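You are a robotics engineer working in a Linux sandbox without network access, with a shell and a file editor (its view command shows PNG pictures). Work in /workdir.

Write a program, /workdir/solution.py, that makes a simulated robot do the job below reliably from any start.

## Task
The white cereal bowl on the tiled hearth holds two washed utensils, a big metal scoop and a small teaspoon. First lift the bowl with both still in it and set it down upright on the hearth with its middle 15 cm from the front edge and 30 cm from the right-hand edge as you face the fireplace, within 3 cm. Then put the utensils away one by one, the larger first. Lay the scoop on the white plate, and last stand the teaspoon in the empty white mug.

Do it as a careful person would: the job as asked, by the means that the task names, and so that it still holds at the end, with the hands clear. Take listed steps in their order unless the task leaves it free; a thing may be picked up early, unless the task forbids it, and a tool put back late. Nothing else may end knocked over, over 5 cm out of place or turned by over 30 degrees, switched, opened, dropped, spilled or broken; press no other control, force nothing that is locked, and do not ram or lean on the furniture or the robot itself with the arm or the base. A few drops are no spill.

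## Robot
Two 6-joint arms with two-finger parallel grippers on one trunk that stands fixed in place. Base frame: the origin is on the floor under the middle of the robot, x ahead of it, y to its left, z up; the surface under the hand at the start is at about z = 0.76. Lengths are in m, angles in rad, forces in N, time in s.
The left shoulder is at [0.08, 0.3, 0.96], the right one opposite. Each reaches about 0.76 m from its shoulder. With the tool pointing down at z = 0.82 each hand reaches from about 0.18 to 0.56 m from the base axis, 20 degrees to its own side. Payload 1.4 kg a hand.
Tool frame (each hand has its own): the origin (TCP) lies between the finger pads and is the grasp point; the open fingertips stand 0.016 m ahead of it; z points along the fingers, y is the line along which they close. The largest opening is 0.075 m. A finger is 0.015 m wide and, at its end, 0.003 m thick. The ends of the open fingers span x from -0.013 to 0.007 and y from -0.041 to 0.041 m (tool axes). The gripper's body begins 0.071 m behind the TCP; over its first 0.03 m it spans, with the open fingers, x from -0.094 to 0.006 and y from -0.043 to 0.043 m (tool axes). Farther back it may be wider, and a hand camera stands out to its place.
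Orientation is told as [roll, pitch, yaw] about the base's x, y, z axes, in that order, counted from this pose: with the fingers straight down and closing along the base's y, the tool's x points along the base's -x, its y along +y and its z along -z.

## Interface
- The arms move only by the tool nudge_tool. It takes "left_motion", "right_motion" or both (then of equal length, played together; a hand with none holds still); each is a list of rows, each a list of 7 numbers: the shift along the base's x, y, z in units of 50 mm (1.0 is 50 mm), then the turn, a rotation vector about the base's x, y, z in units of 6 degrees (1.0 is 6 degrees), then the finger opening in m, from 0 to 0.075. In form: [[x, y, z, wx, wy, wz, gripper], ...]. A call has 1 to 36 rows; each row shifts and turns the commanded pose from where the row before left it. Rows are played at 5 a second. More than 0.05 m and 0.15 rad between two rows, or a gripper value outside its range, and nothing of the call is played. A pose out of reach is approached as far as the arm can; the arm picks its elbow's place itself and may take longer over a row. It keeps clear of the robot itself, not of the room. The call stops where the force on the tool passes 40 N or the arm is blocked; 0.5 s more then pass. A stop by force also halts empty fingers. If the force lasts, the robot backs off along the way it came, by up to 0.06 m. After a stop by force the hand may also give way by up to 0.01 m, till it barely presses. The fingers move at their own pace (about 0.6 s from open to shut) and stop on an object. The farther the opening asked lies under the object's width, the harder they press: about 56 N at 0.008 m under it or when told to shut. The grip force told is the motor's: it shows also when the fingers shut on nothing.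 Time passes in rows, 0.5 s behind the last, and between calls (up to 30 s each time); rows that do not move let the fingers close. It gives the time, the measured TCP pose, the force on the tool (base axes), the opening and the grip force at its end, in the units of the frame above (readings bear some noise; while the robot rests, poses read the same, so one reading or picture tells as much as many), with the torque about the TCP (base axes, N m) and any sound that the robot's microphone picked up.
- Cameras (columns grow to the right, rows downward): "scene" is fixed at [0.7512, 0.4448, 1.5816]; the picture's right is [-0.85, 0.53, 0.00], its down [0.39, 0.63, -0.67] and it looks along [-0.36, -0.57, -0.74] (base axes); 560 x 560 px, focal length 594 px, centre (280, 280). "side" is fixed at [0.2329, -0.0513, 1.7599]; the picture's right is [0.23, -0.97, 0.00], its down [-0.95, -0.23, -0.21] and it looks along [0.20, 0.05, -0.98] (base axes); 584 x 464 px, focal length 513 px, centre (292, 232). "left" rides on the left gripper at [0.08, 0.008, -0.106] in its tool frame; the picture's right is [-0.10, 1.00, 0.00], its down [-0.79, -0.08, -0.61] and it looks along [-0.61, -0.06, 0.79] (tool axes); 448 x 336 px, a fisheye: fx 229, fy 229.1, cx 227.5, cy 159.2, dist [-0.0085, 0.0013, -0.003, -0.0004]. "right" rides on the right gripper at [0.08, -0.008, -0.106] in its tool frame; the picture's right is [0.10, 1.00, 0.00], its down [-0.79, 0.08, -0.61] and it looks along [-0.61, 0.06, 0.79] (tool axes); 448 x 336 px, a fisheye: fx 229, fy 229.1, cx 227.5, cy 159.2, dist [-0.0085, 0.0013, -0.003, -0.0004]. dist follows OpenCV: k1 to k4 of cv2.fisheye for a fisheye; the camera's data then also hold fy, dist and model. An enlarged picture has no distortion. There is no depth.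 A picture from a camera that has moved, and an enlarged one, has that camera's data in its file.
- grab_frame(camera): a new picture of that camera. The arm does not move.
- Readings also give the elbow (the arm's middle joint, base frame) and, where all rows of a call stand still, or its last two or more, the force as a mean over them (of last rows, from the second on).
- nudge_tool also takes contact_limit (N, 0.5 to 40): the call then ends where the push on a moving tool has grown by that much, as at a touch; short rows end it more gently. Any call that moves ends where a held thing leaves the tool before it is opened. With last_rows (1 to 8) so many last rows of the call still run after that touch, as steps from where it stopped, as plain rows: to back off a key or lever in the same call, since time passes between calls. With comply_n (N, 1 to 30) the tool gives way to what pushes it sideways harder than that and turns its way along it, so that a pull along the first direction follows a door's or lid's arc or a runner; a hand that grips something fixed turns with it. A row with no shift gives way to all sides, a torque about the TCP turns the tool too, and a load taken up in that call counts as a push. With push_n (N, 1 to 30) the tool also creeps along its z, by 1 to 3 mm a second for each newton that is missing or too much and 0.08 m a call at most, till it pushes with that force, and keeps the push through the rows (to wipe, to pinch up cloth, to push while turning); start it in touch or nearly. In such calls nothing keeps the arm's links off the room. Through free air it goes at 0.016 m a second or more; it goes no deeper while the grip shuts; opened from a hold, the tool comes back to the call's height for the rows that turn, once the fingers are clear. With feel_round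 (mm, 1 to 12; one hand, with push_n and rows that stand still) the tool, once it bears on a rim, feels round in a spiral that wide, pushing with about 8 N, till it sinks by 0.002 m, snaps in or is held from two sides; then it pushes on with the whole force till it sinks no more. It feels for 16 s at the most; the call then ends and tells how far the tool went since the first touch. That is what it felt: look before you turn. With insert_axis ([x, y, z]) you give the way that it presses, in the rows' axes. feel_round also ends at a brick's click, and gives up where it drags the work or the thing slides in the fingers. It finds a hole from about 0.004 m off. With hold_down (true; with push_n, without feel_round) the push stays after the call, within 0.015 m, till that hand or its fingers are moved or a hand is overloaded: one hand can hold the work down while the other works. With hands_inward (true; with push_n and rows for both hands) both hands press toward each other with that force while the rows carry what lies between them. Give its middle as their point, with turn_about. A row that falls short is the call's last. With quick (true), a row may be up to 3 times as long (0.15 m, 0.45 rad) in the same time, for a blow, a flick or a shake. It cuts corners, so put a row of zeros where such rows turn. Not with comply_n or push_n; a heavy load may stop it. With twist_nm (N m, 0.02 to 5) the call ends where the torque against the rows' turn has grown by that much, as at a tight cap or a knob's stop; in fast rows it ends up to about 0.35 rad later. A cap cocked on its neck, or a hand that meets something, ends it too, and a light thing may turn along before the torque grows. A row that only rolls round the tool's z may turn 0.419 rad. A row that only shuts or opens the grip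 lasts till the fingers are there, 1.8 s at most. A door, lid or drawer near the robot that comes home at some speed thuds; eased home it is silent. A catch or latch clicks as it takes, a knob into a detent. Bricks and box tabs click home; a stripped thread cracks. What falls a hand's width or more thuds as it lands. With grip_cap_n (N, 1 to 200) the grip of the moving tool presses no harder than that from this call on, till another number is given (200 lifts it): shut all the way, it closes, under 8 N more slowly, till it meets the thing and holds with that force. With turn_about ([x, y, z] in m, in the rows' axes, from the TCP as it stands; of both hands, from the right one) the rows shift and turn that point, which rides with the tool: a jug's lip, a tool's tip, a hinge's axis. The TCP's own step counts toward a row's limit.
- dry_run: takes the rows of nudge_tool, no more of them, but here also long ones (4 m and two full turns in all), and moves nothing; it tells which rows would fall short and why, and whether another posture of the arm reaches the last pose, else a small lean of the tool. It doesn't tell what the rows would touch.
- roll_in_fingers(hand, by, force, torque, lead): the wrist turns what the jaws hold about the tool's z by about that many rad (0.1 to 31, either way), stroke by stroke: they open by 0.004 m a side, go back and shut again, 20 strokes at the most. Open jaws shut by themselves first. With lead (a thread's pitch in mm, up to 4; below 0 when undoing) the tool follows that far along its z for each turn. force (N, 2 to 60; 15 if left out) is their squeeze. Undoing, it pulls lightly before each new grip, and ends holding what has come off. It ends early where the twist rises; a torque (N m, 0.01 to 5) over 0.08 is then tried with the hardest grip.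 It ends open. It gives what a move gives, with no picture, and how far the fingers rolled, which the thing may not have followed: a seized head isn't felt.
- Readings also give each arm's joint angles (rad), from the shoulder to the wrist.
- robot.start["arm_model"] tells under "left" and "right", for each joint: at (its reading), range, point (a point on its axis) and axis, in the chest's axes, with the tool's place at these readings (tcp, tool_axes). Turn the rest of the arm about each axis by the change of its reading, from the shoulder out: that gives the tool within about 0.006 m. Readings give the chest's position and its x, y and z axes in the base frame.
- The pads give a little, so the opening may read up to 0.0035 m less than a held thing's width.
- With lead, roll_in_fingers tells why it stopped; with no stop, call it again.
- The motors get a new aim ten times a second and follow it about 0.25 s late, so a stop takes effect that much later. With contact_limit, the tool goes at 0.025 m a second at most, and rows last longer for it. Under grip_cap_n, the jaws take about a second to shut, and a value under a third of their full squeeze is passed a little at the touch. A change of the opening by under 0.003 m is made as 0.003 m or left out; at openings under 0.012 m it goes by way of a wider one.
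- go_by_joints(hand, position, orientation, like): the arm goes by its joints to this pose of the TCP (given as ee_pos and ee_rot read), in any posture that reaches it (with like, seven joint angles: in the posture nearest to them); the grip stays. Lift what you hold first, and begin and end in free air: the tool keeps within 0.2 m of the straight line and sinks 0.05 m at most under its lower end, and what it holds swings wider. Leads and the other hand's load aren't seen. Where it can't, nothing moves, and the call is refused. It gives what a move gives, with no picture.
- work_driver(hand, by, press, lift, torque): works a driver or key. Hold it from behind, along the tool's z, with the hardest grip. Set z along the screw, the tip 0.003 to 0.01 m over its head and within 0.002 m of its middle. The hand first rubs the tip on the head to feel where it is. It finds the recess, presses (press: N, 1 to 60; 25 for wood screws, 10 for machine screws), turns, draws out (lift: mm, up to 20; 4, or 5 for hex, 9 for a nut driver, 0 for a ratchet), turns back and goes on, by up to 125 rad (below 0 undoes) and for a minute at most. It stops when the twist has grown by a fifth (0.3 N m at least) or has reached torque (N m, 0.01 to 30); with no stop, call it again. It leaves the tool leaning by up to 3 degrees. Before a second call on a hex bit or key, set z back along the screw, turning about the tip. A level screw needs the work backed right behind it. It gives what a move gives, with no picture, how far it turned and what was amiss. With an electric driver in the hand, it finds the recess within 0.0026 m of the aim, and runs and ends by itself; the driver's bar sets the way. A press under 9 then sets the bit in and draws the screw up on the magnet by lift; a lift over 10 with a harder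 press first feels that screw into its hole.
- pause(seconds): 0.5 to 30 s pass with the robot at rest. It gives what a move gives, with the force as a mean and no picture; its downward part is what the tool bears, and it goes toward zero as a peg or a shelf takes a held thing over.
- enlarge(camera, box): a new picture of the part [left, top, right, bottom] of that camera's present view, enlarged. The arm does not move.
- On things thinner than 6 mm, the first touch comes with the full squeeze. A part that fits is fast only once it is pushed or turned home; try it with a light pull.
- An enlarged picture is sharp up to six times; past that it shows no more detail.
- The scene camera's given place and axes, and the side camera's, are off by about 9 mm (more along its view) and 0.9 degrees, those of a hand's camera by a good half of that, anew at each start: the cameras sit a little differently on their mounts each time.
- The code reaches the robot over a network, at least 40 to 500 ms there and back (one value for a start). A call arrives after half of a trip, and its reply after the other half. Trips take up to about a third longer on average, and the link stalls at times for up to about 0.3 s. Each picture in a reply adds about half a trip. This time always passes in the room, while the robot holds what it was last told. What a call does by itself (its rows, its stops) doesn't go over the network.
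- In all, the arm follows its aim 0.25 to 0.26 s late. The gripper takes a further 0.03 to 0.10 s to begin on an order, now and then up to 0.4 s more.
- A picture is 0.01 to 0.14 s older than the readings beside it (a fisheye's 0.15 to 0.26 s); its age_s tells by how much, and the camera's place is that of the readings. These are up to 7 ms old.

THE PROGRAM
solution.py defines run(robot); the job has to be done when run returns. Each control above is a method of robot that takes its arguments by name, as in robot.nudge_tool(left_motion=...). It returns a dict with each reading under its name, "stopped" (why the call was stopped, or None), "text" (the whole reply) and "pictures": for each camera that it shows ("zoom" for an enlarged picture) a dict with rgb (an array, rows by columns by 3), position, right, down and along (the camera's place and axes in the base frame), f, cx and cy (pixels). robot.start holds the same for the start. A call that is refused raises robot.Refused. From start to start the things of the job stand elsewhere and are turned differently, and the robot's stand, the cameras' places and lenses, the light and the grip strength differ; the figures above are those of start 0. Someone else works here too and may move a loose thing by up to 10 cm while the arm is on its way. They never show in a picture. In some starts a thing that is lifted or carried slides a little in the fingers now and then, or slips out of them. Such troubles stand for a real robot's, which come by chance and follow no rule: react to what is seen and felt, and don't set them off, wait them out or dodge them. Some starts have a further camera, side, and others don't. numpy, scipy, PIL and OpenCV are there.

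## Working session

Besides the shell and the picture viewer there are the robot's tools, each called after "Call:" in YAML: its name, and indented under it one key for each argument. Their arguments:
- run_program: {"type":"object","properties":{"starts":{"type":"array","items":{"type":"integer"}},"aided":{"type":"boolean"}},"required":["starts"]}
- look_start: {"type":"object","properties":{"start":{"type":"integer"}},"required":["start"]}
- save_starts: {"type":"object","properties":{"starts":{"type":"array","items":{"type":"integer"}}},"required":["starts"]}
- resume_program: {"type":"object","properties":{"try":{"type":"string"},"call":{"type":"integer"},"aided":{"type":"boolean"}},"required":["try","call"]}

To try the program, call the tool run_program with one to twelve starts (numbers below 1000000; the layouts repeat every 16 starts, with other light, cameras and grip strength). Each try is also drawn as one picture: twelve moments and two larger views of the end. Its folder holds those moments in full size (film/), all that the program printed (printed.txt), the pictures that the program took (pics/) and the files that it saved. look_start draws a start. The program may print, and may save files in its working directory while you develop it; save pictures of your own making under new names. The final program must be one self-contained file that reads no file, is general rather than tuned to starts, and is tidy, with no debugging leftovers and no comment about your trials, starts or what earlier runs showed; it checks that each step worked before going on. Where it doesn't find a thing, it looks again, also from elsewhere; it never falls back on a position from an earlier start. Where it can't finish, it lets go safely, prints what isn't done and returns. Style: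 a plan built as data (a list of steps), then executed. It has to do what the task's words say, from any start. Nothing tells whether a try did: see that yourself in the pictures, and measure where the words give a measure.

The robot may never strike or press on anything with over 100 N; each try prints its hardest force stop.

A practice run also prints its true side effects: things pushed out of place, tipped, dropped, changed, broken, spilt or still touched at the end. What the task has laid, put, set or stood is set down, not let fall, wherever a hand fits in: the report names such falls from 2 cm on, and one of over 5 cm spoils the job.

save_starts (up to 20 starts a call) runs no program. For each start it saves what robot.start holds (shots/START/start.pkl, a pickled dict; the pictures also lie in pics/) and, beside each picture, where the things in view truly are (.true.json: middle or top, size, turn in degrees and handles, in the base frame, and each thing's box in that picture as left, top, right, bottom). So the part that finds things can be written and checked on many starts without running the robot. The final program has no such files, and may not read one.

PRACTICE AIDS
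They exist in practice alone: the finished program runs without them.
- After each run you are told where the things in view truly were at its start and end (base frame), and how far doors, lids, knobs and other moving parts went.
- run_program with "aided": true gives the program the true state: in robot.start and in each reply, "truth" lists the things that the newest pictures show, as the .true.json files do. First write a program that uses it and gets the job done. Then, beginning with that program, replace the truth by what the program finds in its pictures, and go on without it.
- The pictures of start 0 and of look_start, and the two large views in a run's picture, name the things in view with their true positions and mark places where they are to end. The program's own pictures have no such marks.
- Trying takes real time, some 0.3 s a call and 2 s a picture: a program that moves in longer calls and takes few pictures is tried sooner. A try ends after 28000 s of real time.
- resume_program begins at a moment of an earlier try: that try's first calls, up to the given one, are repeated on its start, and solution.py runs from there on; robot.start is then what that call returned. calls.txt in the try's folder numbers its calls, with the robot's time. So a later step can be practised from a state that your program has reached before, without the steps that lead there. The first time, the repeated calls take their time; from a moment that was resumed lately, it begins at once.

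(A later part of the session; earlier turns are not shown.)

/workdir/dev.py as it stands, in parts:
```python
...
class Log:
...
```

```bash
cd /workdir && cat src/a_geom.py src/b_tiles.py; ls runs | tail -20
```

```text
import copy
from dataclasses import dataclass, replace
from typing import Callable

import cv2
import numpy as np
from scipy import ndimage
from scipy.optimize import least_squares
from scipy.spatial import cKDTree
from scipy.spatial.transform import Rotation

# ----------------------------------------------------------------------------- geometry

UP = np.array([0.0, 0.0, 1.0])
DEG = np.pi / 180


def unit(v):
    v = np.asarray(v, float)
    return v / (np.linalg.norm(v, axis=-1, keepdims=True) + 1e-12)


def heading(angle):
    """Level unit vectors for the given angles."""
    angle = np.asarray(angle, float)
    return np.stack([np.cos(angle), np.sin(angle), 0 * angle], -1)


def turn(vector):
    """Rotation matrices of rotation vectors."""
    vector = np.asarray(vector, float)
    return Rotation.from_rotvec(vector.reshape(-1, 3)).as_matrix().reshape(vector.shape + (3,))


def turn_vector(matrix):
    return Rotation.from_matrix(matrix.reshape(-1, 3, 3)).as_rotvec().reshape(matrix.shape[:-1])


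def pose(rotation, place):
    """4 x 4 transforms from rotations and places."""
    rotation, place = np.asarray(rotation, float), np.asarray(place, float)
    out = np.zeros(np.broadcast_shapes(rotation.shape[:-2], place.shape[:-1]) + (4, 4))
    out[..., :3, :3], out[..., :3, 3], out[..., 3, 3] = rotation, place, 1
    return out


def inverse(t):
    back = np.swapaxes(t[..., :3, :3], -1, -2)
    return pose(back, -np.einsum("...ij,...j->...i", back, t[..., :3, 3]))


def carry(t, points):
    """Points (n x 3) under one transform or a stack of them."""
    return points @ np.swapaxes(t[..., :3, :3], -1, -2) + t[..., None, :3, 3]


def shifted(t, shift):
    return pose(t[..., :3, :3], t[..., :3, 3] + shift)


def nudged(t, step):
    """t shifted by step[:3] and turned about its own origin by step[3:], in the room's axes."""
    return pose(turn(step[..., 3:]) @ t[..., :3, :3], t[..., :3, 3] + step[..., :3])


def step_between(a, b):
    """The step for which nudged(a, step) is b."""
    swing = b[..., :3, :3] @ np.swapaxes(a[..., :3, :3], -1, -2)
    return np.concatenate([b[..., :3, 3] - a[..., :3, 3], turn_vector(swing)], -1)


def combinations(*choices):
    """All ways to pick one value from each list, one to a row."""
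    return np.stack([g.ravel() for g in np.meshgrid(*choices, indexing="ij")], -1).astype(float)


def wrapped(value, period=2 * np.pi):
    return (value + period / 2) % period - period / 2


def peak_offsets(profiles, step):
    """Place (from the middle) and height of the highest peak in each row."""
    rows = np.arange(len(profiles))
    best = profiles[:, 1:-1].argmax(1) + 1
    before, top, after = (profiles[rows, best + k] for k in (-1, 0, 1))
    fine = np.clip(0.5 * (before - after) / np.minimum(before - 2 * top + after, -1e-9), -0.5, 0.5)
    return (best + fine - (profiles.shape[1] - 1) / 2) * step, top


def lookup(image, pixels):
    """Bilinear samples of an image at pixels (... x 2)."""
    flat = pixels.reshape(-1, 2).astype(np.float32)
    count = len(flat)
    flat = np.pad(flat, ((0, -count % 1024 if count else 1024), (0, 0))).reshape(-1, 1024, 2)
    values = cv2.remap(image, flat, None, cv2.INTER_LINEAR, borderMode=cv2.BORDER_REPLICATE)
    values = values.reshape((-1,) + image.shape[2:])[:count]
    return values.reshape(pixels.shape[:-1] + image.shape[2:])


# ----------------------------------------------------------------------------- pictures

class View:
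    """A picture with its lens and its camera's pose (x right, y down, z along the view)."""

    def __init__(self, picture, camera=None):
        self.camera, self.placed = camera, True
        self.rgb = np.asarray(picture["rgb"], np.uint8)
        axes = np.array([picture["right"], picture["down"], picture["along"]], float).T
        self.told = pose(Rotation.from_matrix(axes).as_matrix(), picture["position"])
        self.pose = self.told
        self.focal = np.array([picture["f"], picture.get("fy", picture["f"])], float)
        self.centre = np.array([picture["cx"], picture["cy"]], float) - 0.5
        self.fisheye = picture.get("dist") if picture.get("model") == "fisheye" else None
        self.size = np.array(self.rgb.shape[1::-1])
        log = np.log(cv2.GaussianBlur(np.float32(self.rgb), (0, 0), 0.6) + 10)
        self.light, self.red = log[..., 1].copy(), log[..., 0] - log[..., 1]
        self.hidden = np.zeros(self.red.shape, np.float32)
        self.tiles, self._edges = None, None

    @property
    def place(self):
        return self.pose[:3, 3]

    def pixels(self, points, at=None):
        """Where points of the room show in the picture."""
        at = self.pose if at is None else at
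        local = (points - at[:3, 3]) @ at[:3, :3]
        if self.fisheye is None:
            return self.centre + self.focal * local[..., :2] / np.maximum(local[..., 2:], 1e-4)
        aside = np.linalg.norm(local[..., :2], axis=-1, keepdims=True) + 1e-12
        angle = np.minimum(np.arctan2(aside, local[..., 2:]), 1.4)
        bent = angle * np.polyval(np.r_[self.fisheye[::-1], 1], angle ** 2)
        return self.centre + self.focal * bent * local[..., :2] / aside

    def rays(self, pixels):
        """Directions in the room in which pixels look."""
        flat = (pixels - self.centre) / self.focal
        if self.fisheye is not None:
            bent = np.linalg.norm(flat, axis=-1, keepdims=True) + 1e-12
            angle = bent
            for _ in range(4):
                angle = bent / np.polyval(np.r_[self.fisheye[::-1], 1], angle ** 2)
            flat = flat / bent * np.tan(np.minimum(angle, 1.5))
        return unit(np.concatenate([flat, np.ones_like(flat[..., :1])], -1)) @ self.pose[:3, :3].T

    def inside(self, pixels, margin=2):
        ok = np.all((pixels >= margin) & (pixels <= self.size - 1 - margin), -1)
        if self.fisheye is not None:
            ok &= np.linalg.norm((pixels - self.centre) / self.focal, axis=-1) < 0.98
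        return ok

    def shows(self, points):
        return self.inside(self.pixels(points))

    def sample(self, image, points):
        return lookup(image, self.pixels(points))

    def free(self, pixels):
        """Whether pixels lie in the picture and off the robot."""
        return self.inside(pixels) & (lookup(self.hidden, pixels) < 0.5)

    def detail(self, point):
        """Pixels per metre at a point."""
        return self.focal[0] / np.linalg.norm(point - self.place)

    def slopes(self, blur):
        """Gradients of brightness and redness, scaled so that a step reads as its height."""
        both = cv2.GaussianBlur(np.dstack([self.light, self.red]), (0, 0), blur)
        gain = np.hypot(blur, 1.0) * 2.5 / 8
        return np.dstack([cv2.Sobel(both, -1, 1 - k, k, scale=gain) for k in (0, 1)])

    def edges(self):
        """Pixels of the edges that aren't the robot's, and their normals."""
        if self._edges is None:
            light = cv2.GaussianBlur(np.float32(self.rgb[..., 1]), (0, 0), 2)[..., None]
            slopes = self.slopes(1) * (light + 10) / (light + 30)
            sizes = np.hypot(slopes[..., :2], slopes[..., 2:])
            slopes = np.where(sizes[..., 1:] > sizes[..., :1], slopes[..., 1::2], slopes[..., ::2])
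            least = 1000 * max(0.03, 1.8 * np.median(sizes.max(-1)))
            x, y = (np.int16(1000 * slopes[..., k]) for k in (0, 1))
            found = cv2.Canny(x, y, least, 2.2 * least, L2gradient=True) > 0
            self._edges = np.argwhere(found)[:, ::-1], unit(slopes[found])
        pixels, normals = self._edges
        free = self.hidden[pixels[:, 1], pixels[:, 0]] < 0.5
        return pixels[free], normals[free]

    def outline(self, points, tangents):
        """Pixels of points on curves, and the curves' normals in the picture."""
        pixels = self.pixels(points)
        way = unit(self.pixels(points + 1e-3 * tangents) - pixels)
        return pixels, way[..., ::-1] * [1, -1]


def climb(score, start, spread, rounds=6, crowd=120, seed=0):
    """Maximise score (a function of a stack of vectors) by sampling ever closer round the best ones."""
    rng = np.random.default_rng(seed)
    best, shape = np.array(start, float), np.diag(np.square(spread))
    middle, top = best, -np.inf
    for _ in range(rounds):
        tries = np.r_[[best, middle], middle + rng.normal(size=(crowd, len(best))) @ np.linalg.cholesky(shape).T]
        values = score(tries)
        elite = tries[np.argsort(-values)[:crowd // 8]]
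        best, top = elite[0], values.max()
        shape = 0.8 * (elite - middle).T @ (elite - middle) / len(elite) + 0.12 * shape
        middle = elite.mean(0)
    return best, top


def onto_level(origin, directions, height):
    """Where rays meet a level plane."""
    reach = (height - origin[..., 2:]) / np.minimum(directions[..., 2:], -1e-3)
    return origin + directions * reach


def level_grid(middle, half, cell, height):
    """A square raster of points on a level plane; rows go along x, columns along y."""
    steps = np.arange(-half, half + cell / 2, cell)
    x, y = np.meshgrid(middle[0] + steps, middle[1] + steps, indexing="ij")
    return np.stack([x, y, np.full_like(x, height)], -1)


# ----------------------------------------------------------------------------- the tiled hearth

TILE = 0.1235
GROUT = 0.007


def grout_evidence(view, frame, half, cell=0.002):
    """How much each place of a raster on the hearth looks like a joint that runs along y, or along x."""
    points = carry(frame, level_grid((0, 0), half, cell, 0))
    pixels = view.pixels(points)
    seen = view.inside(pixels)
    pale = -lookup(view.red, pixels)
    maps = []
    for axis in (0, 1):
        smooth = ndimage.gaussian_filter(pale, np.roll([0.0015, 0.005], axis) / cell)
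        gap = int(round(1.2 * GROUT / cell))
        ridge = smooth - np.maximum(np.roll(smooth, gap, axis), np.roll(smooth, -gap, axis))
        maps.append((np.clip(ridge - 0.03, 0, 0.12) / 0.12 * seen).astype(np.float32))
    return maps


def guess_tiles(view, middle):
    """A frame on a crossing of the joints near middle, with its axes along them, as the view places it."""
    half, cell = 0.4, 0.002
    weight = np.maximum(*grout_evidence(view, pose(np.eye(3), middle), half, cell))
    places = np.argwhere(weight > 0.3) * cell - half
    angles = np.arange(0, 180) * DEG
    waves = np.exp(2j * np.pi / TILE * (places @ heading(angles)[:, :2].T)).sum(0)
    best = np.argmax(np.abs(waves[:90]) + np.abs(waves[90:]))
    phases = np.angle(waves[[best, best + 90]]) * TILE / (2 * np.pi)
    axes = turn(angles[best] * UP)
    return pose(axes, middle + axes[:, :2] @ phases)


def joint_samples(view, tiles, reach):
    """Points on the joints that the view shows sharply enough, with the directions across them."""
    foot = carry(inverse(tiles), view.place[None])[0]
    lines = np.arange(-int(reach / TILE) - 1, int(reach / TILE) + 2)
    along = (lines[:, None] + np.linspace(0.14, 0.86, 6)).ravel()
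    a, b = (g.ravel() for g in np.meshgrid(lines, along))
    cells = np.r_[np.c_[a, b], np.c_[b, a]] + np.round(foot[:2] / TILE)
    points = carry(tiles, np.c_[cells * TILE, np.zeros(len(cells))])
    across = np.repeat(tiles[:3, :2].T, len(a), 0)
    width = np.linalg.norm(view.pixels(points + GROUT * across) - view.pixels(points), axis=1)
    keep = view.shows(points) & (width > 1.0) & (np.linalg.norm(points - view.place, axis=1) < reach)
    return points[keep], across[keep]


def fit_to_tiles(view, tiles, start, spread, ranges=(0.024, 0.012, 0.006, 0.004)):
    """Camera pose that lays the joints on the picture, near start.

    Returns the pose, the number of joint pieces that agree and the pose's information matrix.
    """
    view.pose = start
    reach = 0.5 + 1.3 * (start[2, 3] - tiles[2, 3])
    prior = np.diag(np.repeat(spread, 3) ** -2.0)
    count, information = 0, prior
    for span in ranges:
        points, across = joint_samples(view, tiles, reach)
        if len(points) < 12:
            return view.pose, 0, prior
        cell, gap = 0.001, int(round(1.2 * GROUT / 0.001))
        offsets = np.arange(-int(span / cell) - gap, int(span / cell) + gap + 1) * cell
        lengthwise = np.cross(UP, across)[:, None, None] * np.linspace(-0.008, 0.008, 5)[:, None]
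        patch = points[:, None, None] + across[:, None, None] * offsets[:, None, None] + lengthwise
        pale = ndimage.gaussian_filter1d(-view.sample(view.red, patch).mean(2), 2.0, axis=1)
        before, after = pale[:, :-2 * gap], pale[:, 2 * gap:]
        shift, _ = peak_offsets(pale[:, gap:-gap] - (before + after) / 2, cell)
        ridge = pale[:, gap:-gap] - np.maximum(before, after)
        strength = ridge[np.arange(len(points)), np.rint(shift / cell + ridge.shape[1] // 2).astype(int)]
        found = strength > 0.06
        if found.sum() < 12:
            return view.pose, 0, prior
        points, across = points[found], across[found]
        rays = unit(points + across * shift[found, None] - view.place) @ view.pose[:3, :3]
        per_metre = np.linalg.norm(view.pixels(points + 1e-3 * across) - view.pixels(points), axis=1) * 1e3
        noise = np.hypot(0.0004, 0.4 / per_metre)

        def misses(at):
            hits = onto_level(at[:3, 3], rays @ at[:3, :3].T, tiles[2, 3])
            return np.sum((hits - points) * across, 1)

        for scale in span * np.array([0.5, 0.3, 0.2, 0.15]):
            miss = misses(view.pose)
            slopes = np.array([misses(nudged(view.pose, 1e-5 * e)) - miss for e in np.eye(6)]).T / 1e-5
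            weight = 1 / (1 + (miss / np.maximum(scale, 1.5 * noise)) ** 2) ** 2 / noise ** 2
            information = slopes.T @ (slopes * weight[:, None]) + prior
            pull = slopes.T @ (weight * miss) + prior @ step_between(start, view.pose)
            view.pose = nudged(view.pose, -np.linalg.solve(information, pull))
        count = int(np.sum(np.abs(misses(view.pose)) < 2 * noise))
    return view.pose, count, information


def search_tiles(view, tiles, start, pivot, span):
    """Poses within span of turning about pivot that roughly lay the joints on the picture, best first."""
    view.pose = start
    half, cell = 0.5, 0.002
    foot = np.round(carry(inverse(tiles), view.place[None])[0] / TILE) * [TILE, TILE, 0]
    frame = tiles @ pose(np.eye(3), foot)
    rng = np.random.default_rng(0)
    steps = np.arange(-span, span + 1e-6, 1.2 * DEG)
    swings = np.stack(np.meshgrid(steps, steps, steps, indexing="ij"), -1).reshape(-1, 3)
    rotations = turn(swings)
    poses = pose(rotations, pivot - rotations @ pivot) @ start
    local = inverse(frame) @ poses
    score = np.zeros(len(poses))
    for axis, evidence in enumerate(grout_evidence(view, frame, half, cell)):
        places = np.argwhere(evidence > 0.5) * cell - half
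        points = carry(frame, np.c_[places, np.zeros(len(places))])
        weight = np.linalg.norm(points - view.place, axis=1) ** -2.0
        if len(points) < 50:
            continue
        rays = (points[rng.choice(len(points), 250, p=weight / weight.sum())] - view.place) @ start[:3, :3]
        hits = onto_level(local[:, None, :3, 3], rays @ np.swapaxes(local[:, :3, :3], 1, 2), 0)
        score += np.exp(-0.5 * (wrapped(hits[..., axis], TILE) / 0.006) ** 2).mean(1)
    cube = score.reshape((len(steps),) * 3)
    peaks = np.flatnonzero((cube == ndimage.maximum_filter(cube, 3)).ravel())
    return poses[peaks[np.argsort(-score[peaks])][:3]]

010_start18
010_start19
010_start20
010_start22
010_start24
010_start25
010_start26
011_start17
012_start22
013_start0
013_start2
013_start9
014_start1
014_start10
014_start17
014_start3
014_start4
014_start6
014_start7
014_start9
```

```bash
cd /workdir && grep -v "find_standing\|hand view" runs/014_start4/log.txt | cut -c1-150 | sed -n '1,400p' | grep -n "" | sed -n '60,190p' | cut -d: -f2-
```

```text
[71 t=211]   fingers 0.0 w0.0206
[72 t=213]   play 6 tool [ 0.435 -0.27   0.839] F [-0.2  1.3 -0.3] w0.0206
[73 t=215]   play 6 tool [ 0.434 -0.266  0.84 ] F [-1.8  4.5 -1.7] w0.0206
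[74 t=218]   play 11 tool [ 0.434 -0.271  0.882] F [ 5.5 -7.8 -3.6] w0.0206
[74 t=218]  < take Way(left cost2.01 grasp[0.065 0.    0.   ] place(0.576 0.427 0.796 hd-30 dip-6 up0.99)) 1s
[74 t=218]  > bring scoop left [0.632 0.395 0.803]
[74 t=218]   > check_load left scoop
[75 t=218]    place_on_things [-0.001  0.001  0.     0.002  0.002  0.   ]
[77 t=218]    #69 find_held scoop v[35, 36, 34] sc0.64 seen1.60 ag0.69 (0.492 -0.242 0.881 hd-152 dip2 up0.96) ERR(1 -1 -2) yaw1 3s
[79 t=218]   route left [0.629 0.392 0.845] cost0.03 top0.882 
[80 t=235]   play 34 tool [0.631 0.389 0.848] F [-3.8  0.6  0.3] w0.0204
[80 t=235]   > check_load left scoop
[83 t=235]    #74 find_held scoop v[40, 41, 39] sc0.61 seen1.36 ag0.72 (0.578 0.421 0.836 hd-32 dip-7 up0.99) ERR(-3 2 -4) yaw-1 3s
[85 t=235]   > set_down scoop left [0.632 0.392 0.807]
[86 t=246]    play 6 tool [0.631 0.393 0.843] F [-1.   0.1 -1.1] w0.0204
[86 t=246]    reach miss [-0.564  1.228  1.49   0.632 -0.097  0.344] F [-1.   0.1 -1.1]
[87 t=248]    play 6 tool [0.632 0.392 0.831] F [-2.9 -0.5  1. ] w0.0204
[88 t=251]    play 7 tool [0.632 0.392 0.812] F [-4.  -0.6  1.3] w0.0203
[88 t=251]    reach miss [ 0.074 -0.147  2.517  0.093 -0.115 -0.088] F [-4.  -0.6  1.3]
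[89 t=253]    play 4 tool [0.633 0.392 0.812] F [-3.  -0.8  1.1] w0.0203
[89 t=253]    > let_go scoop left
[90 t=255]     fingers 0.045 w0.0449
[91 t=258]  > park left
[91 t=258]   route left [0.28 0.55 0.98] cost0.14 top0.989 
[92 t=262] > take_stock
[96 t=262]  #88 find_lying scoop v[46, 47] sc0.56 seen1.45 ag0.72 (0.585 0.431 0.788 hd-30 dip-1 up0.97) ERR(-3 1 -3) yaw0 6s
[98 t=262]  #89 find_lying spoon v[48, 49] sc0.70 seen1.45 ag0.80 (0.505 -0.199 0.822 hd-164 dip-4 up0.92) ERR(-3 -0 -3) yaw2 5s
[98 t=262] > run_errand spoon
[98 t=262]  > choose spoon
[98 t=262]  < choose None 0s
[98 t=262]  > choose bowl
[98 t=262]   route right [ 0.437 -0.205  0.847] cost0.00 top0.847 
[98 t=262]  < choose Way(right cost1.41 grasp[ 0.063 -0.028  0.057] place(0.506 -0.198 0.760 hd-150 dip-0 up1.00)) 3s
[98 t=262]  > take bowl Way(right cost1.41 grasp[ 0.063 -0.028  0.057] place(0.506 -0.198 0.760 hd-150 dip-0 up1.00))
[98 t=262]   route right [ 0.494 -0.278  0.876] cost0.00 top0.979 
[104 t=293]   reach miss [ 0.263 -0.287  1.949 -0.151 -0.586  0.019] F [-2.9 -0.3  1.5]
[106 t=298]   reach miss [-0.158  0.57  -0.55  -0.078 -0.491  0.197] F [-5.2  1.3  1.5]
[107 t=301]   fingers 0.0 w0.0103
[108 t=304]   play 7 tool [ 0.494 -0.269  0.814] F [ 0.3 -0.2 -3.2] w0.0102
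[109 t=306]   play 6 tool [ 0.489 -0.269  0.816] F [-0.5 -0.2 -6.2] w0.0102
[110 t=309]   play 8 tool [ 0.497 -0.266  0.851] F [-0.4  0.2 -3.9] w0.0032
[110 t=309]  < take Way(right cost1.41 grasp[ 0.063 -0.028  0.057] place(0.506 -0.198 0.760 hd-150 dip-0 up1.00)) 1s
[110 t=309]  > bring bowl right [ 0.437 -0.205  0.817]
[110 t=309]   > check_load right bowl
[113 t=309]    #103 find_held bowl v[54, 55, 53] sc0.47 seen1.10 ag0.70 (0.510 -0.193 0.790 hd-77 dip3 up1.00) ERR(-3 -1 2) 
[115 t=309]   route right [ 0.435 -0.207  0.854] cost0.00 top0.854 
[116 t=322]   play 29 tool [ 0.437 -0.206  0.851] F [ 4.2 -0.1 -4.1] w0.0032
[116 t=322]   > check_load right bowl
[119 t=322]    #107 find_held bowl v[59, 60, 58] sc0.59 seen1.24 ag0.78 (0.509 -0.198 0.785 hd-153 dip0 up1.00) ERR(-2 -3 -1) 
[121 t=322]   > set_down bowl right [ 0.436 -0.21   0.827]
[122 t=329]    play 6 tool [ 0.434 -0.209  0.851] F [ 0.5  0.1 -5.3] w0.0032
[122 t=329]    reach miss [-1.331  0.307 -1.517 -0.445  0.285 -0.091] F [ 0.5  0.1 -5.3]
[123 t=331]    play 5 tool [ 0.439 -0.208  0.851] F [-0.1 -0.2 -2.1] w0.0032
[124 t=334]    play 7 tool [ 0.436 -0.209  0.829] F [-2.5  1.6 -1.5] w0.0032
[124 t=334]    reach miss [ 0.623  0.438 -0.514 -0.035  0.027 -0.101] F [-2.5  1.6 -1.5]
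[125 t=336]    play 7 tool [ 0.434 -0.21   0.826] F [ 2.   0.6 -0.2] w0.0032
[125 t=336]    > let_go bowl right
[126 t=339]     fingers 0.04 w0.0402
[127 t=341]  > park right
[127 t=341]   route right [ 0.28 -0.55  0.98] cost0.00 top0.980 
[128 t=345] > take_stock
[132 t=345]  #120 find_lying scoop v[65, 66] sc0.54 seen1.45 ag0.72 (0.585 0.431 0.788 hd-30 dip-1 up0.97) ERR(-3 1 -3) yaw0 
[134 t=345]  #121 find_lying spoon v[67, 68] sc0.58 seen1.27 ag0.78 (0.496 -0.230 0.805 hd100 dip28 up0.87) ERR(-4 -3 -3) yaw-0 6s
[134 t=345] > run_errand spoon
[134 t=345]  > choose spoon
[134 t=345]  < choose Way(right cost1.17 grasp[-0.053  0.     0.003] place(0.474 0.215 0.839 hd-165 dip90 up0.00)) 0s
[134 t=345]  > take spoon Way(right cost1.17 grasp[-0.053  0.     0.003] place(0.474 0.215 0.839 hd-165 dip90 up0.00))
[134 t=345]   route right [ 0.499 -0.26   0.891] cost0.00 top0.974 
[138 t=360]   #126 find_lying spoon v[70, 71, 69] sc0.78 seen1.63 ag0.77 (0.496 -0.228 0.807 hd100 dip30 up0.85) ERR(-3 -1 -1) yaw0 
[140 t=367]   reach miss [ 0.161 -0.589 -2.206 -0.058 -0.11  -0.028] F [-4.3 -1.5 -0.3]
[144 t=376]   reach miss [ 4.26  -3.022  0.753 -0.733 -0.831 -0.222] F [-3.6 -1.6  4.7]
[145 t=379]   fingers 0.0 w0.0079
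[146 t=382]   play 7 tool [ 0.51  -0.277  0.837] F [ 2.7 -0.5  1.2] w0.0079
[147 t=384]   play 7 tool [ 0.508 -0.276  0.847] F [-0.5 -0.2 -1.4] w0.0079
[148 t=387]   STOP stopped in row 9 (right hand): the held thing left the tool; the commanded pose is now the measured one
[148 t=387]   play 9 tool [ 0.509 -0.276  0.881] F [-0.5  1.1 -1.7] w0.0000
[148 t=387]  < take Way(right cost1.53 grasp[-0.053  0.     0.003] place(0.474 0.215 0.839 hd-165 dip90 up0.00)) 1s
[148 t=387]  > bring spoon right [0.471 0.214 0.892]
[148 t=387]   > check_load right spoon
[151 t=387]    #137 find_held spoon v[73, 74, 72] sc0.64 seen1.39 ag0.72 (0.512 -0.251 0.815 hd104 dip42 up0.74) ERR(-3 -1 -1) yaw-2 
[153 t=387]   route right [0.447 0.192 1.004] cost0.31 top1.090 
[154 t=402]   play 29 tool [0.449 0.19  1.013] F [-2.4 -5.2  0.1] w0.0000
[154 t=402]   > check_load right spoon
[155 t=402]    place_on_things None
[157 t=402]    #142 find_held spoon v[78, 79, 77] sc0.02 seen1.61 ag0.21 (0.487 0.235 0.962 hd57 dip69 up0.32) ERR(-28 484 146) yaw-49 
[159 t=402]    #143 find_lying spoon v[78, 79, 77, 80, 81] sc0.45 seen1.04 ag0.69 (0.514 -0.250 0.817 hd109 dip41 up0.75) ERR(-1 -1 1) yaw3 16s
[159 t=402]   ! TROUBLE in check_load the teaspoon is out of the fingers
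[159 t=402]  ! TROUBLE in bring the teaspoon is out of the fingers
[159 t=402]  > unburden spoon right
[159 t=402]   > let_go spoon right
[160 t=427]    fingers 0.03 w0.0298
[161 t=430]  > park right
[161 t=430]   route right [ 0.28 -0.55  0.98] cost0.00 top1.054 
[162 t=436] ! TROUBLE in run_errand the teaspoon is out of the fingers
[162 t=436] > take_stock
[166 t=436]  #149 find_lying scoop v[84, 85] sc0.54 seen1.45 ag0.71 (0.584 0.432 0.788 hd-29 dip-1 up0.98) ERR(-4 1 -3) yaw1 
[168 t=436]  #150 find_lying spoon v[86, 87] sc0.50 seen1.05 ag0.76 (0.514 -0.250 0.817 hd107 dip42 up0.75) ERR(-1 0 1) yaw1 
[168 t=436] > run_errand spoon
[168 t=436]  > choose spoon
[168 t=436]  < choose Way(right cost0.45 grasp[-0.045  0.     0.003] place(0.474 0.215 0.839 hd-150 dip90 up0.00)) 0s
[168 t=436]  > take spoon Way(right cost0.45 grasp[-0.045  0.     0.003] place(0.474 0.215 0.839 hd-150 dip90 up0.00))
[168 t=436]   route right [ 0.518 -0.264  0.907] cost0.00 top0.978 
[172 t=446]   #155 find_lying spoon v[89, 90, 88] sc0.63 seen1.34 ag0.73 (0.513 -0.250 0.815 hd106 dip41 up0.75) ERR(-2 -1 -2) yaw-0 
[174 t=454]   reach miss [ 0.967 -0.094  0.692 -0.192  0.028 -0.018] F [5.2 0.9 0.5]
[176 t=459]   reach miss [-0.637  0.651  0.285 -0.18   0.002 -0.11 ] F [-0.7  0.8  2.5]
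[177 t=462]   fingers 0.0 w0.0079
[178 t=464]   play 4 tool [ 0.522 -0.28   0.843] F [-1.9 -0.5 -0.6] w0.0079
[179 t=466]   play 6 tool [ 0.519 -0.281  0.851] F [-0.3 -0.2 -1.9] w0.0079
[180 t=469]   play 10 tool [ 0.521 -0.281  0.888] F [ 1.   0.  -1.5] w0.0079
[180 t=469]  < take Way(right cost1.05 grasp[-0.045  0.     0.003] place(0.474 0.215 0.839 hd-165 dip90 up0.00)) 1s
[180 t=469]  > bring spoon right [0.471 0.214 0.884]
[180 t=469]   > check_load right spoon
[183 t=469]    #164 find_held spoon v[92, 93, 91] sc0.60 seen1.08 ag0.81 (0.514 -0.251 0.861 hd105 dip41 up0.76) ERR(-3 -2 -0) yaw-2 
[185 t=469]   route right [0.472 0.214 0.984] cost0.17 top1.023 
[186 t=484]   play 27 tool [0.472 0.21  0.986] F [-3.4 -5.9 -0.7] w0.0079
[186 t=484]   > check_load right spoon
[187 t=484]    place_on_things None
[189 t=484]    #169 find_held spoon v[97, 98, 96] sc0.41 seen1.06 ag0.68 (0.476 0.212 0.944 hd-33 dip88 up-0.02) ERR(-1 2 1) yaw-41 
[191 t=484]   > set_down spoon right [0.471 0.212 0.88 ]
[192 t=495]    play 8 tool [0.471 0.214 0.973] F [-2.2 -5.8  0.5] w0.0078
[192 t=495]    reach miss [-0.777  1.715  3.184 -0.04  -0.724  0.691] F [-2.2 -5.8  0.5]
[193 t=499]    play 15 tool [0.471 0.214 0.908] F [1.7 0.9 1.3] w0.0078
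[194 t=502]    play 8 tool [0.471 0.213 0.883] F [0.  0.1 1.7] w0.0078
[194 t=502]    reach miss [ 0.159  0.357  0.507  0.129 -0.144  0.137] F [0.  0.1 1.7]
[195 t=503]    play 4 tool [0.471 0.213 0.883] F [-0.2 -1.4  0.1] w0.0078
[195 t=503]    > let_go spoon right
[196 t=506]     fingers 0.03 w0.0298
[197 t=508]  > park right
[197 t=508]   route right [ 0.28 -0.55  0.98] cost0.14 top1.007 
[198 t=515] > take_stock
[202 t=515]  #183 find_lying scoop v[103, 104] sc0.54 seen1.45 ag0.70 (0.584 0.433 0.788 hd-29 dip-2 up0.98) ERR(-4 2 -4) yaw1 
```

```bash
cd /workdir && grep -v "find_standing\|hand view\|   route\|reach miss" runs/014_start17/log.txt | cut -c1-150 | sed -n '62,175p'; grep -h STOP runs/01[34]*/log.txt | cut -c1-220
```

```text
[87 t=250]    play 6 tool [0.384 0.229 0.828] F [ 3.4  5.2 -0.1] w0.0205
[88 t=252]    play 7 tool [0.382 0.228 0.806] F [-2.5 -5.9  1.3] w0.0205
[89 t=254]    play 4 tool [0.383 0.227 0.807] F [ 3.1  5.5 -0.4] w0.0205
[89 t=254]    > let_go scoop right
[90 t=255]     fingers 0.045 w0.0445
[91 t=258]  > park right
[92 t=264] > take_stock
[96 t=264]  #106 find_lying scoop v[46, 47] sc0.78 seen1.64 ag0.82 (0.418 0.263 0.789 hd-135 dip-2 up1.00) ERR(1 -2 -3) yaw1 
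[98 t=264]  #107 find_lying spoon v[48, 49] sc0.63 seen1.37 ag0.79 (0.462 -0.234 0.829 hd-140 dip-5 up-0.87) ERR(-3 1 4) yaw1 
[98 t=264] > run_errand spoon
[98 t=264]  > choose spoon
[98 t=264]  < choose Way(right cost1.45 grasp[-0.045  0.     0.003] place(0.417 0.044 0.838 hd-90 dip76 up-0.23)) 0s
[98 t=264]  > take spoon Way(right cost1.45 grasp[-0.045  0.     0.003] place(0.417 0.044 0.838 hd-90 dip76 up-0.23))
[102 t=273]   #112 find_lying spoon v[51, 52, 50] sc0.44 seen0.79 ag0.80 (0.464 -0.235 0.824 hd-139 dip-0 up-0.97) ERR(-1 0 -1) yaw2 
[109 t=291]   fingers 0.0 w0.0020
[110 t=293]   play 5 tool [ 0.497 -0.208  0.819] F [-1.5 -0.4 -0.1] w0.0020
[111 t=295]   play 7 tool [ 0.493 -0.209  0.826] F [ 0.7 -0.6 -2.7] w0.0020
[112 t=298]   play 10 tool [ 0.498 -0.207  0.863] F [ 4.1  1.4 -3.2] w0.0020
[112 t=298]  < take Way(right cost1.62 grasp[-0.045  0.     0.003] place(0.417 0.044 0.838 hd-90 dip76 up-0.24)) 1s
[112 t=298]  > bring spoon right [0.417 0.058 0.881]
[112 t=298]   > check_load right spoon
[115 t=298]    #123 find_held spoon v[54, 55, 53] sc0.23 seen0.45 ag0.77 (0.473 -0.233 0.844 hd-125 dip33 up0.24) ERR(6 2 -27) yaw17 
[118 t=310]   play 21 tool [0.42  0.04  0.989] F [-2.7 -1.3  0.3] w0.0020
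[118 t=310]   > check_load right spoon
[121 t=310]    #130 find_held spoon v[59, 60, 58] sc0.18 seen0.64 ag0.54 (0.418 0.006 0.961 hd-93 dip50 up0.01) ERR(-4 0 2) yaw8 
[123 t=310]    #131 find_lying spoon v[59, 60, 58, 61, 62] sc0.12 seen1.28 ag0.35 (0.417 -0.286 0.824 hd145 dip2 up0.80) ERR(-6 -293 -134) yaw-113 15s
[125 t=310]   > set_down spoon right [0.419 0.042 0.878]
[126 t=335]    play 4 tool [0.423 0.036 0.988] F [-1.3 -1.7  1.1] w0.0019
[127 t=338]    play 7 tool [0.421 0.042 0.969] F [-0.7 -1.3  1.2] w0.0019
[128 t=341]    play 15 tool [0.422 0.041 0.904] F [ 0.4 -1.5  2.2] w0.0019
[129 t=344]    play 7 tool [0.426 0.044 0.89 ] F [-1.6 -0.7  4.5] w0.0019
[130 t=345]    play 5 tool [0.426 0.042 0.887] F [-2.3 -2.6  3.9] w0.0019
[131 t=347]    play 5 tool [0.422 0.04  0.883] F [-0.7 -3.1  3.7] w0.0019
[132 t=349]    play 7 tool [0.423 0.04  0.883] F [-5.5 -3.7  1.9] w0.0019
[132 t=349]    > let_go spoon right
[133 t=351]     fingers 0.03 w0.0298
[134 t=354]  > park right
[135 t=359] > take_stock
[139 t=359]  #154 find_lying scoop v[67, 68] sc0.79 seen1.62 ag0.83 (0.418 0.264 0.788 hd-135 dip-2 up1.00) ERR(1 -1 -3) yaw1 
[141 t=359]  #155 find_lying spoon v[69, 70] sc0.10 seen0.98 ag0.37 (0.429 0.005 0.768 hd80 dip1 up-0.80) ERR(9 10 -56) yaw171 5s
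[141 t=359]  #156 find_in_mug spoon v[69, 70] sc0.14 seen0.54 ag0.43 (0.378 0.072 0.839 hd31 dip68 up-0.04) ERR(-42 76 15) yaw121 
[141 t=359]  > search spoon .
[141 t=359]   > peer [0.419 0.051 0.843] 0
[143 t=376]    > park left
[146 t=381]   #159 find_lying spoon v[71, 72, 73] sc0.07 seen1.08 ag0.32 (0.419 0.082 0.770 hd-23 dip-16 up0.76) ERR(-1 87 -54) yaw67 9s
[146 t=381]   #160 find_in_mug spoon v[71, 72, 73] sc0.08 seen1.19 ag0.26 (0.399 0.074 0.830 hd13 dip58 up-0.34) ERR(-21 79 6) yaw103 
[148 t=381]   #161 find_lying spoon v[71, 74, 75] sc0.50 seen2.11 ag0.50 (0.312 0.057 0.764 hd-85 dip-9 up0.58) ERR(-108 62 -60) yaw5 29s
[148 t=381]   #162 find_in_mug spoon v[71, 74, 75] sc0.11 seen0.65 ag0.35 (0.381 0.073 0.842 hd34 dip77 up-0.05) ERR(-38 77 18) yaw125 
[148 t=381]   > peer [0.312 0.057 0.764]
[150 t=428]    > park right
[153 t=434]   #165 find_lying spoon v[76, 77, 78] sc0.19 seen2.21 ag0.27 (0.278 0.094 0.758 hd75 dip1 up-1.00) ERR(-141 98 -66) yaw165 7s
[153 t=434]   > peer [ 0.464 -0.232  0.76 ] 1
[155 t=445]    > park right
[158 t=449]   #168 find_lying spoon v[79, 80, 81] sc0.12 seen1.08 ag0.27 (0.478 -0.230 0.820 hd-79 dip50 up0.60) ERR(59 -225 -4) yaw11 9s
[160 t=449]   #169 find_lying spoon v[79, 82, 83] sc0.36 seen1.90 ag0.44 (0.307 -0.208 0.764 hd96 dip5 up-0.80) ERR(-113 -203 -60) yaw-174 29s
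[160 t=449]   #170 find_in_mug spoon v[79, 82, 83] sc0.19 seen0.56 ag0.50 (0.366 0.055 0.841 hd12 dip73 up-0.05) ERR(-54 59 17) yaw103 
[160 t=449]   > peer [ 0.307 -0.208  0.764]
[162 t=493]    > park right
[165 t=497]   #173 find_lying spoon v[84, 85, 86] sc0.49 seen1.96 ag0.55 (0.305 -0.161 0.764 hd90 dip-4 up0.00) ERR(-115 -156 -60) yaw-180 7s
[165 t=497]   > peer [0.415 0.053 0.76 ] 2
[167 t=509]    > park right
[170 t=514]   #176 find_lying spoon v[87, 88, 89] sc0.17 seen1.32 ag0.40 (0.438 0.032 0.767 hd64 dip-12 up0.77) ERR(19 36 -57) yaw155 8s
[170 t=514]   #177 find_in_mug spoon v[87, 88, 89] sc0.09 seen0.82 ag0.27 (0.389 0.071 0.832 hd30 dip59 up0.05) ERR(-31 76 8) yaw120 
[170 t=514]   > peer [0.451 0.297 0.76 ] 3
[172 t=532]    > park left
[175 t=539]   #180 find_lying spoon v[90, 91, 92] sc0.16 seen0.67 ag0.41 (0.446 0.325 0.772 hd28 dip-6 up-0.95) ERR(26 329 -52) yaw119 9s
[177 t=539]   #181 find_lying spoon v[90, 93, 94] sc0.47 seen2.21 ag0.47 (0.302 0.397 0.764 hd93 dip3 up-0.80) ERR(-118 402 -60) yaw-176 29s
[177 t=539]   #182 find_in_mug spoon v[90, 93, 94] sc0.15 seen0.65 ag0.39 (0.370 0.056 0.842 hd11 dip72 up-0.05) ERR(-50 61 18) yaw102 
[177 t=539]   > peer [0.302 0.397 0.764]
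[179 t=584]    > park left
[182 t=590]   #185 find_lying spoon v[95, 96, 97] sc0.24 seen1.84 ag0.43 (0.299 0.440 0.760 hd92 dip-1 up-0.79) ERR(-121 445 -64) yaw-178 7s
[182 t=590]  ! TROUBLE in search the teaspoon is not to be seen
[182 t=590] ! TROUBLE in take_stock the teaspoon is not to be seen
[182 t=590] > take_stock
[186 t=590]  #192 find_lying scoop v[100, 101] sc0.78 seen1.64 ag0.81 (0.417 0.264 0.789 hd-135 dip-2 up1.00) ERR(0 -1 -3) yaw0 
[188 t=590]  #193 find_lying spoon v[102, 103] sc0.09 seen1.03 ag0.31 (0.441 0.027 0.772 hd67 dip-8 up-0.82) ERR(21 31 -52) yaw157 5s
[188 t=590]  #194 find_in_mug spoon v[102, 103] sc0.16 seen0.46 ag0.52 (0.372 0.069 0.841 hd29 dip70 up-0.03) ERR(-48 73 17) yaw119 
[188 t=590]  > search spoon .
[188 t=590]   > peer [0.419 0.051 0.843] 0
[190 t=613]    > park left
[193 t=618]   #197 find_lying spoon v[104, 105, 106] sc0.10 seen0.82 ag0.29 (0.431 0.051 0.828 hd65 dip65 up0.30) ERR(11 56 4) yaw155 9s
[193 t=618]   #198 find_in_mug spoon v[104, 105, 106] sc0.11 seen0.71 ag0.32 (0.389 0.072 0.832 hd35 dip68 up0.07) ERR(-31 77 8) yaw125 
[195 t=618]   #199 find_lying spoon v[104, 107, 108] sc0.36 seen2.07 ag0.40 (0.304 0.041 0.763 hd94 dip2 up-0.80) ERR(-116 46 -61) yaw-176 27s
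[195 t=618]   #200 find_in_mug spoon v[104, 107, 108] sc0.10 seen0.60 ag0.33 (0.382 0.073 0.835 hd33 dip76 up-0.04) ERR(-38 78 11) yaw124 
[195 t=618]   > peer [0.304 0.041 0.763]
[197 t=666]    > park left
[200 t=673]   #203 find_lying spoon v[109, 110, 111] sc0.44 seen2.22 ag0.42 (0.302 0.023 0.761 hd92 dip-3 up-0.63) ERR(-118 27 -63) yaw-178 7s
[200 t=673]   > peer [ 0.463 -0.233  0.76 ] 1
[202 t=684]    > park right
[205 t=688]   #206 find_lying spoon v[112, 113, 114] sc0.08 seen1.21 ag0.23 (0.479 -0.227 0.823 hd-75 dip46 up0.66) ERR(59 -222 -1) yaw15 10s
[207 t=688]   #207 find_lying spoon v[112, 115, 116] sc0.36 seen1.53 ag0.48 (0.305 -0.061 0.762 hd93 dip3 up-0.80) ERR(-115 -56 -62) yaw-176 28s
[207 t=688]   #208 find_in_mug spoon v[112, 115, 116] sc0.18 seen0.43 ag0.59 (0.372 0.069 0.840 hd29 dip69 up-0.03) ERR(-48 73 16) yaw119 
[207 t=688]   > peer [ 0.305 -0.061  0.762]
[209 t=734]    > park right
[212 t=738]   #211 find_lying spoon v[117, 118, 119] sc0.16 seen2.12 ag0.27 (0.286 -0.098 0.763 hd79 dip1 up-0.98) ERR(-134 -93 -61) yaw169 7s
[212 t=738]   > peer [0.416 0.053 0.76 ] 2
[214 t=751]    > park right
[217 t=756]   #214 find_lying spoon v[120, 121, 122] sc0.18 seen1.33 ag0.40 (0.439 0.029 0.775 hd68 dip-9 up-0.79) ERR(19 34 -49) yaw159 9s
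[217 t=756]   #215 find_in_mug spoon v[120, 121, 122] sc0.10 seen0.75 ag0.30 (0.435 0.041 0.833 hd9 dip78 up-0.18) ERR(15 46 9) yaw100 
[217 t=756]   > peer [0.451 0.297 0.76 ] 3
[219 t=775]    > park left
[222 t=781]   #218 find_lying spoon v[123, 124, 125] sc0.12 seen0.74 ag0.32 (0.425 0.323 0.770 hd-136 dip-2 up0.89) ERR(6 327 -54) yaw-45 7s
[224 t=781]   #219 find_lying spoon v[123, 126, 127] sc0.46 seen2.18 ag0.47 (0.301 0.400 0.763 hd95 dip3 up-0.81) ERR(-119 405 -61) yaw-175 23s
[224 t=781]   #220 find_in_mug spoon v[123, 126, 127] sc0.17 seen0.48 ag0.51 (0.372 0.068 0.839 hd25 dip68 up-0.03) ERR(-48 73 15) yaw115 
[224 t=781]   > peer [0.301 0.4   0.763]
[226 t=821]    > park left
[229 t=827]   #223 find_lying spoon v[128, 129, 130] sc0.25 seen1.86 ag0.43 (0.299 0.440 0.760 hd92 dip-1 up-0.80) ERR(-121 445 -64) yaw-178 5s
[229 t=827]  ! TROUBLE in search the teaspoon is not to be seen
[229 t=827] ! TROUBLE in take_stock the teaspoon is not to be seen
[229 t=827] > take_stock
[233 t=827]  #230 find_lying scoop v[133, 134] sc0.78 seen1.62 ag0.82 (0.418 0.264 0.789 hd-135 dip-2 up1.00) ERR(1 -1 -3) yaw1 
[235 t=827]  #231 find_lying spoon v[135, 136] sc0.11 seen1.06 ag0.35 (0.442 0.025 0.774 hd68 dip-5 up-0.82) ERR(23 30 -50) yaw159 4s
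[235 t=827]  #232 find_in_mug spoon v[135, 136] sc0.14 seen0.60 ag0.40 (0.369 0.056 0.841 hd13 dip74 up-0.05) ERR(-51 61 17) yaw103 
[235 t=827]  > search spoon .
[42 t=124]   STOP stopped in row 7 (left hand): the arm was blocked; the commanded pose is now the measured one
[188 t=450]   STOP stopped in row 3 (left hand): the force on the tool passed its limit at 40 N (the readings are from after the stop); the commanded pose is now the measured one
[148 t=387]   STOP stopped in row 9 (right hand): the held thing left the tool; the commanded pose is now the measured one
[34 t=119]   STOP stopped in row 15 (right hand): the arm was blocked; the commanded pose is now the measured one
[36 t=126]   STOP stopped in row 7 (right hand): the arm was blocked; the commanded pose is now the measured one
```

```bash
cd /workdir && cat show.py t_re.py && python - <<'E'
import dev
L=dev.Log('014_start17')
for k in (107,112,123,130): print(k,L.log[k]['tag'],L.log[k]['truth']['teaspoon'])
E
python show.py 014_start17 112 123 130
```

```text
"""show.py RUN k k k ... : the views of these log entries, with the found outline drawn in"""
from dev import *; from core import *; import sys; from mont import mont
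def draw(im,v,name,P,col=(0,255,0),k=1):
    sh=SHAPES[name]; p,w,l=sh.contour(carry(inverse(P),v.place[None]),1); X=carry(P,p[0]); dots(im,v,X[l[0]>0],col,k)
def crop(im,v,X,r,size=380):
    c=v.pixels(X); h=min(max(r*v.detail(X),20),260); k=size/2/h
    return cv2.warpAffine(im,np.array([[k,0,size/2-k*c[0]],[0,k,size/2-k*c[1]]]),(size,size),flags=cv2.INTER_CUBIC)
if __name__=='__main__':
    L=Log(sys.argv[1]); ims=[]
    for k in sys.argv[2:]:
        if k[0]=='v':
            v=L.view(int(k[1:])); im=bgr(v); im=cv2.resize(im,(int(im.shape[1]*380/im.shape[0]),380),interpolation=cv2.INTER_AREA); cv2.putText(im,f'{k} {v.camera}',(3,14),0,0.45,(0,255,255),1); ims.append(im); continue
        e=L.log[int(k)]
        for i,v in zip(e['views'],L.views(e)):
            im=bgr(v); X=carry(e['at'],SHAPES[e['name']].middle[None])[0]
            if not v.shows(X): continue
            draw(im,v,e['name'],e['at'],k=0.6 if v.detail(X)<1500 else 1); im=crop(im,v,X,0.13)
            cv2.putText(im,f"#{k} {e['name']} v{i} {v.camera}",(3,14),0,0.45,(0,255,255),1); ims.append(im)
    mont(ims,'v/a.png',min(4,len(ims)) if ims[0].shape[1]<420 else 3)
"""t_re.py RUN [fn] [name]: redo the logged sightings with the present code"""
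from dev import *; import core; from core import *; import sys,time
NAMES=dict(bowl='cereal bowl',scoop='popcorn scoop',spoon='teaspoon',mug='mug',plate='side plate',glass='tumbler',shaker='salt shaker')
def err(name,at,e):
    W=e['W']; t=e['truth'].get(NAMES[name])
    if W is None or t is None: return ''
    c=carry(W,np.array([t['centre']]))[0]; m=carry(at,SHAPES[name].middle[None])[0]
    yaw=wrapped(np.arctan2(at[1,0],at[0,0])-np.arctan2(W[1,0],W[0,0])-t['yaw']*DEG)/DEG
    return '(%.0f %.0f %.0f)'%tuple((m-c)*1000)+(f' yaw{yaw:.0f} up{at[2,2]:.2f}' if name in ('scoop','spoon') else '')
def redo(L,e,nosid=False):
    fn=getattr(core,e['tag']); vs=[v for v in L.views(e) if not(nosid and v.camera=='side')]
    return fn(*(() if e['tag']=='find_in_mug' else (e['name'],)),vs,e['things'],*e['args'])
if __name__=='__main__':
    fn,name=sys.argv[1:3]
    for run in sys.argv[3:]:
        run,_,ks=run.partition(':'); L=Log(run)
        for k,e in enumerate(L.log):
            if e['tag'].startswith('find_') and fn in e['tag'] and name in e['name'] and (not ks or str(k) in ks.split(',')):
                t=time.time(); r=redo(L,e); 
                print(run,k,e['tag'][5:],e['name'],'was %.2f %.2f %.2f'%e['result'],err(e['name'],e['at'],e),'| now %.2f %.2f %.2f'%(r.score,r.seen,r.agrees),err(e['name'],r.at,e),f'{time.time()-t:.1f}s',flush=True)
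107 find_lying {'name': 'teaspoon', 'centre': [0.454, -0.251, 0.825], 'size': [0.14, 0.029, 0.014], 'yaw': -141.0, 'tilt': 5, 'foot_top_z': [0.816, 0.833], 'handles': [[0.469, -0.238, 0.825]]}
112 find_lying {'name': 'teaspoon', 'centre': [0.454, -0.251, 0.825], 'size': [0.14, 0.029, 0.014], 'yaw': -141.0, 'tilt': 5, 'foot_top_z': [0.816, 0.833], 'handles': [[0.469, -0.238, 0.825]]}
123 find_held {'name': 'teaspoon', 'centre': [0.457, -0.25, 0.871], 'size': [0.14, 0.029, 0.014], 'yaw': -143.0, 'tilt': 71, 'foot_top_z': [0.851, 0.891], 'handles': [[0.472, -0.238, 0.87]]}
130 find_held {'name': 'teaspoon', 'centre': [0.414, -0.009, 0.959], 'size': [0.14, 0.029, 0.014], 'yaw': -102.0, 'tilt': 92, 'foot_top_z': [0.896, 1.021], 'handles': [[0.417, 0.003, 0.974]]}
```

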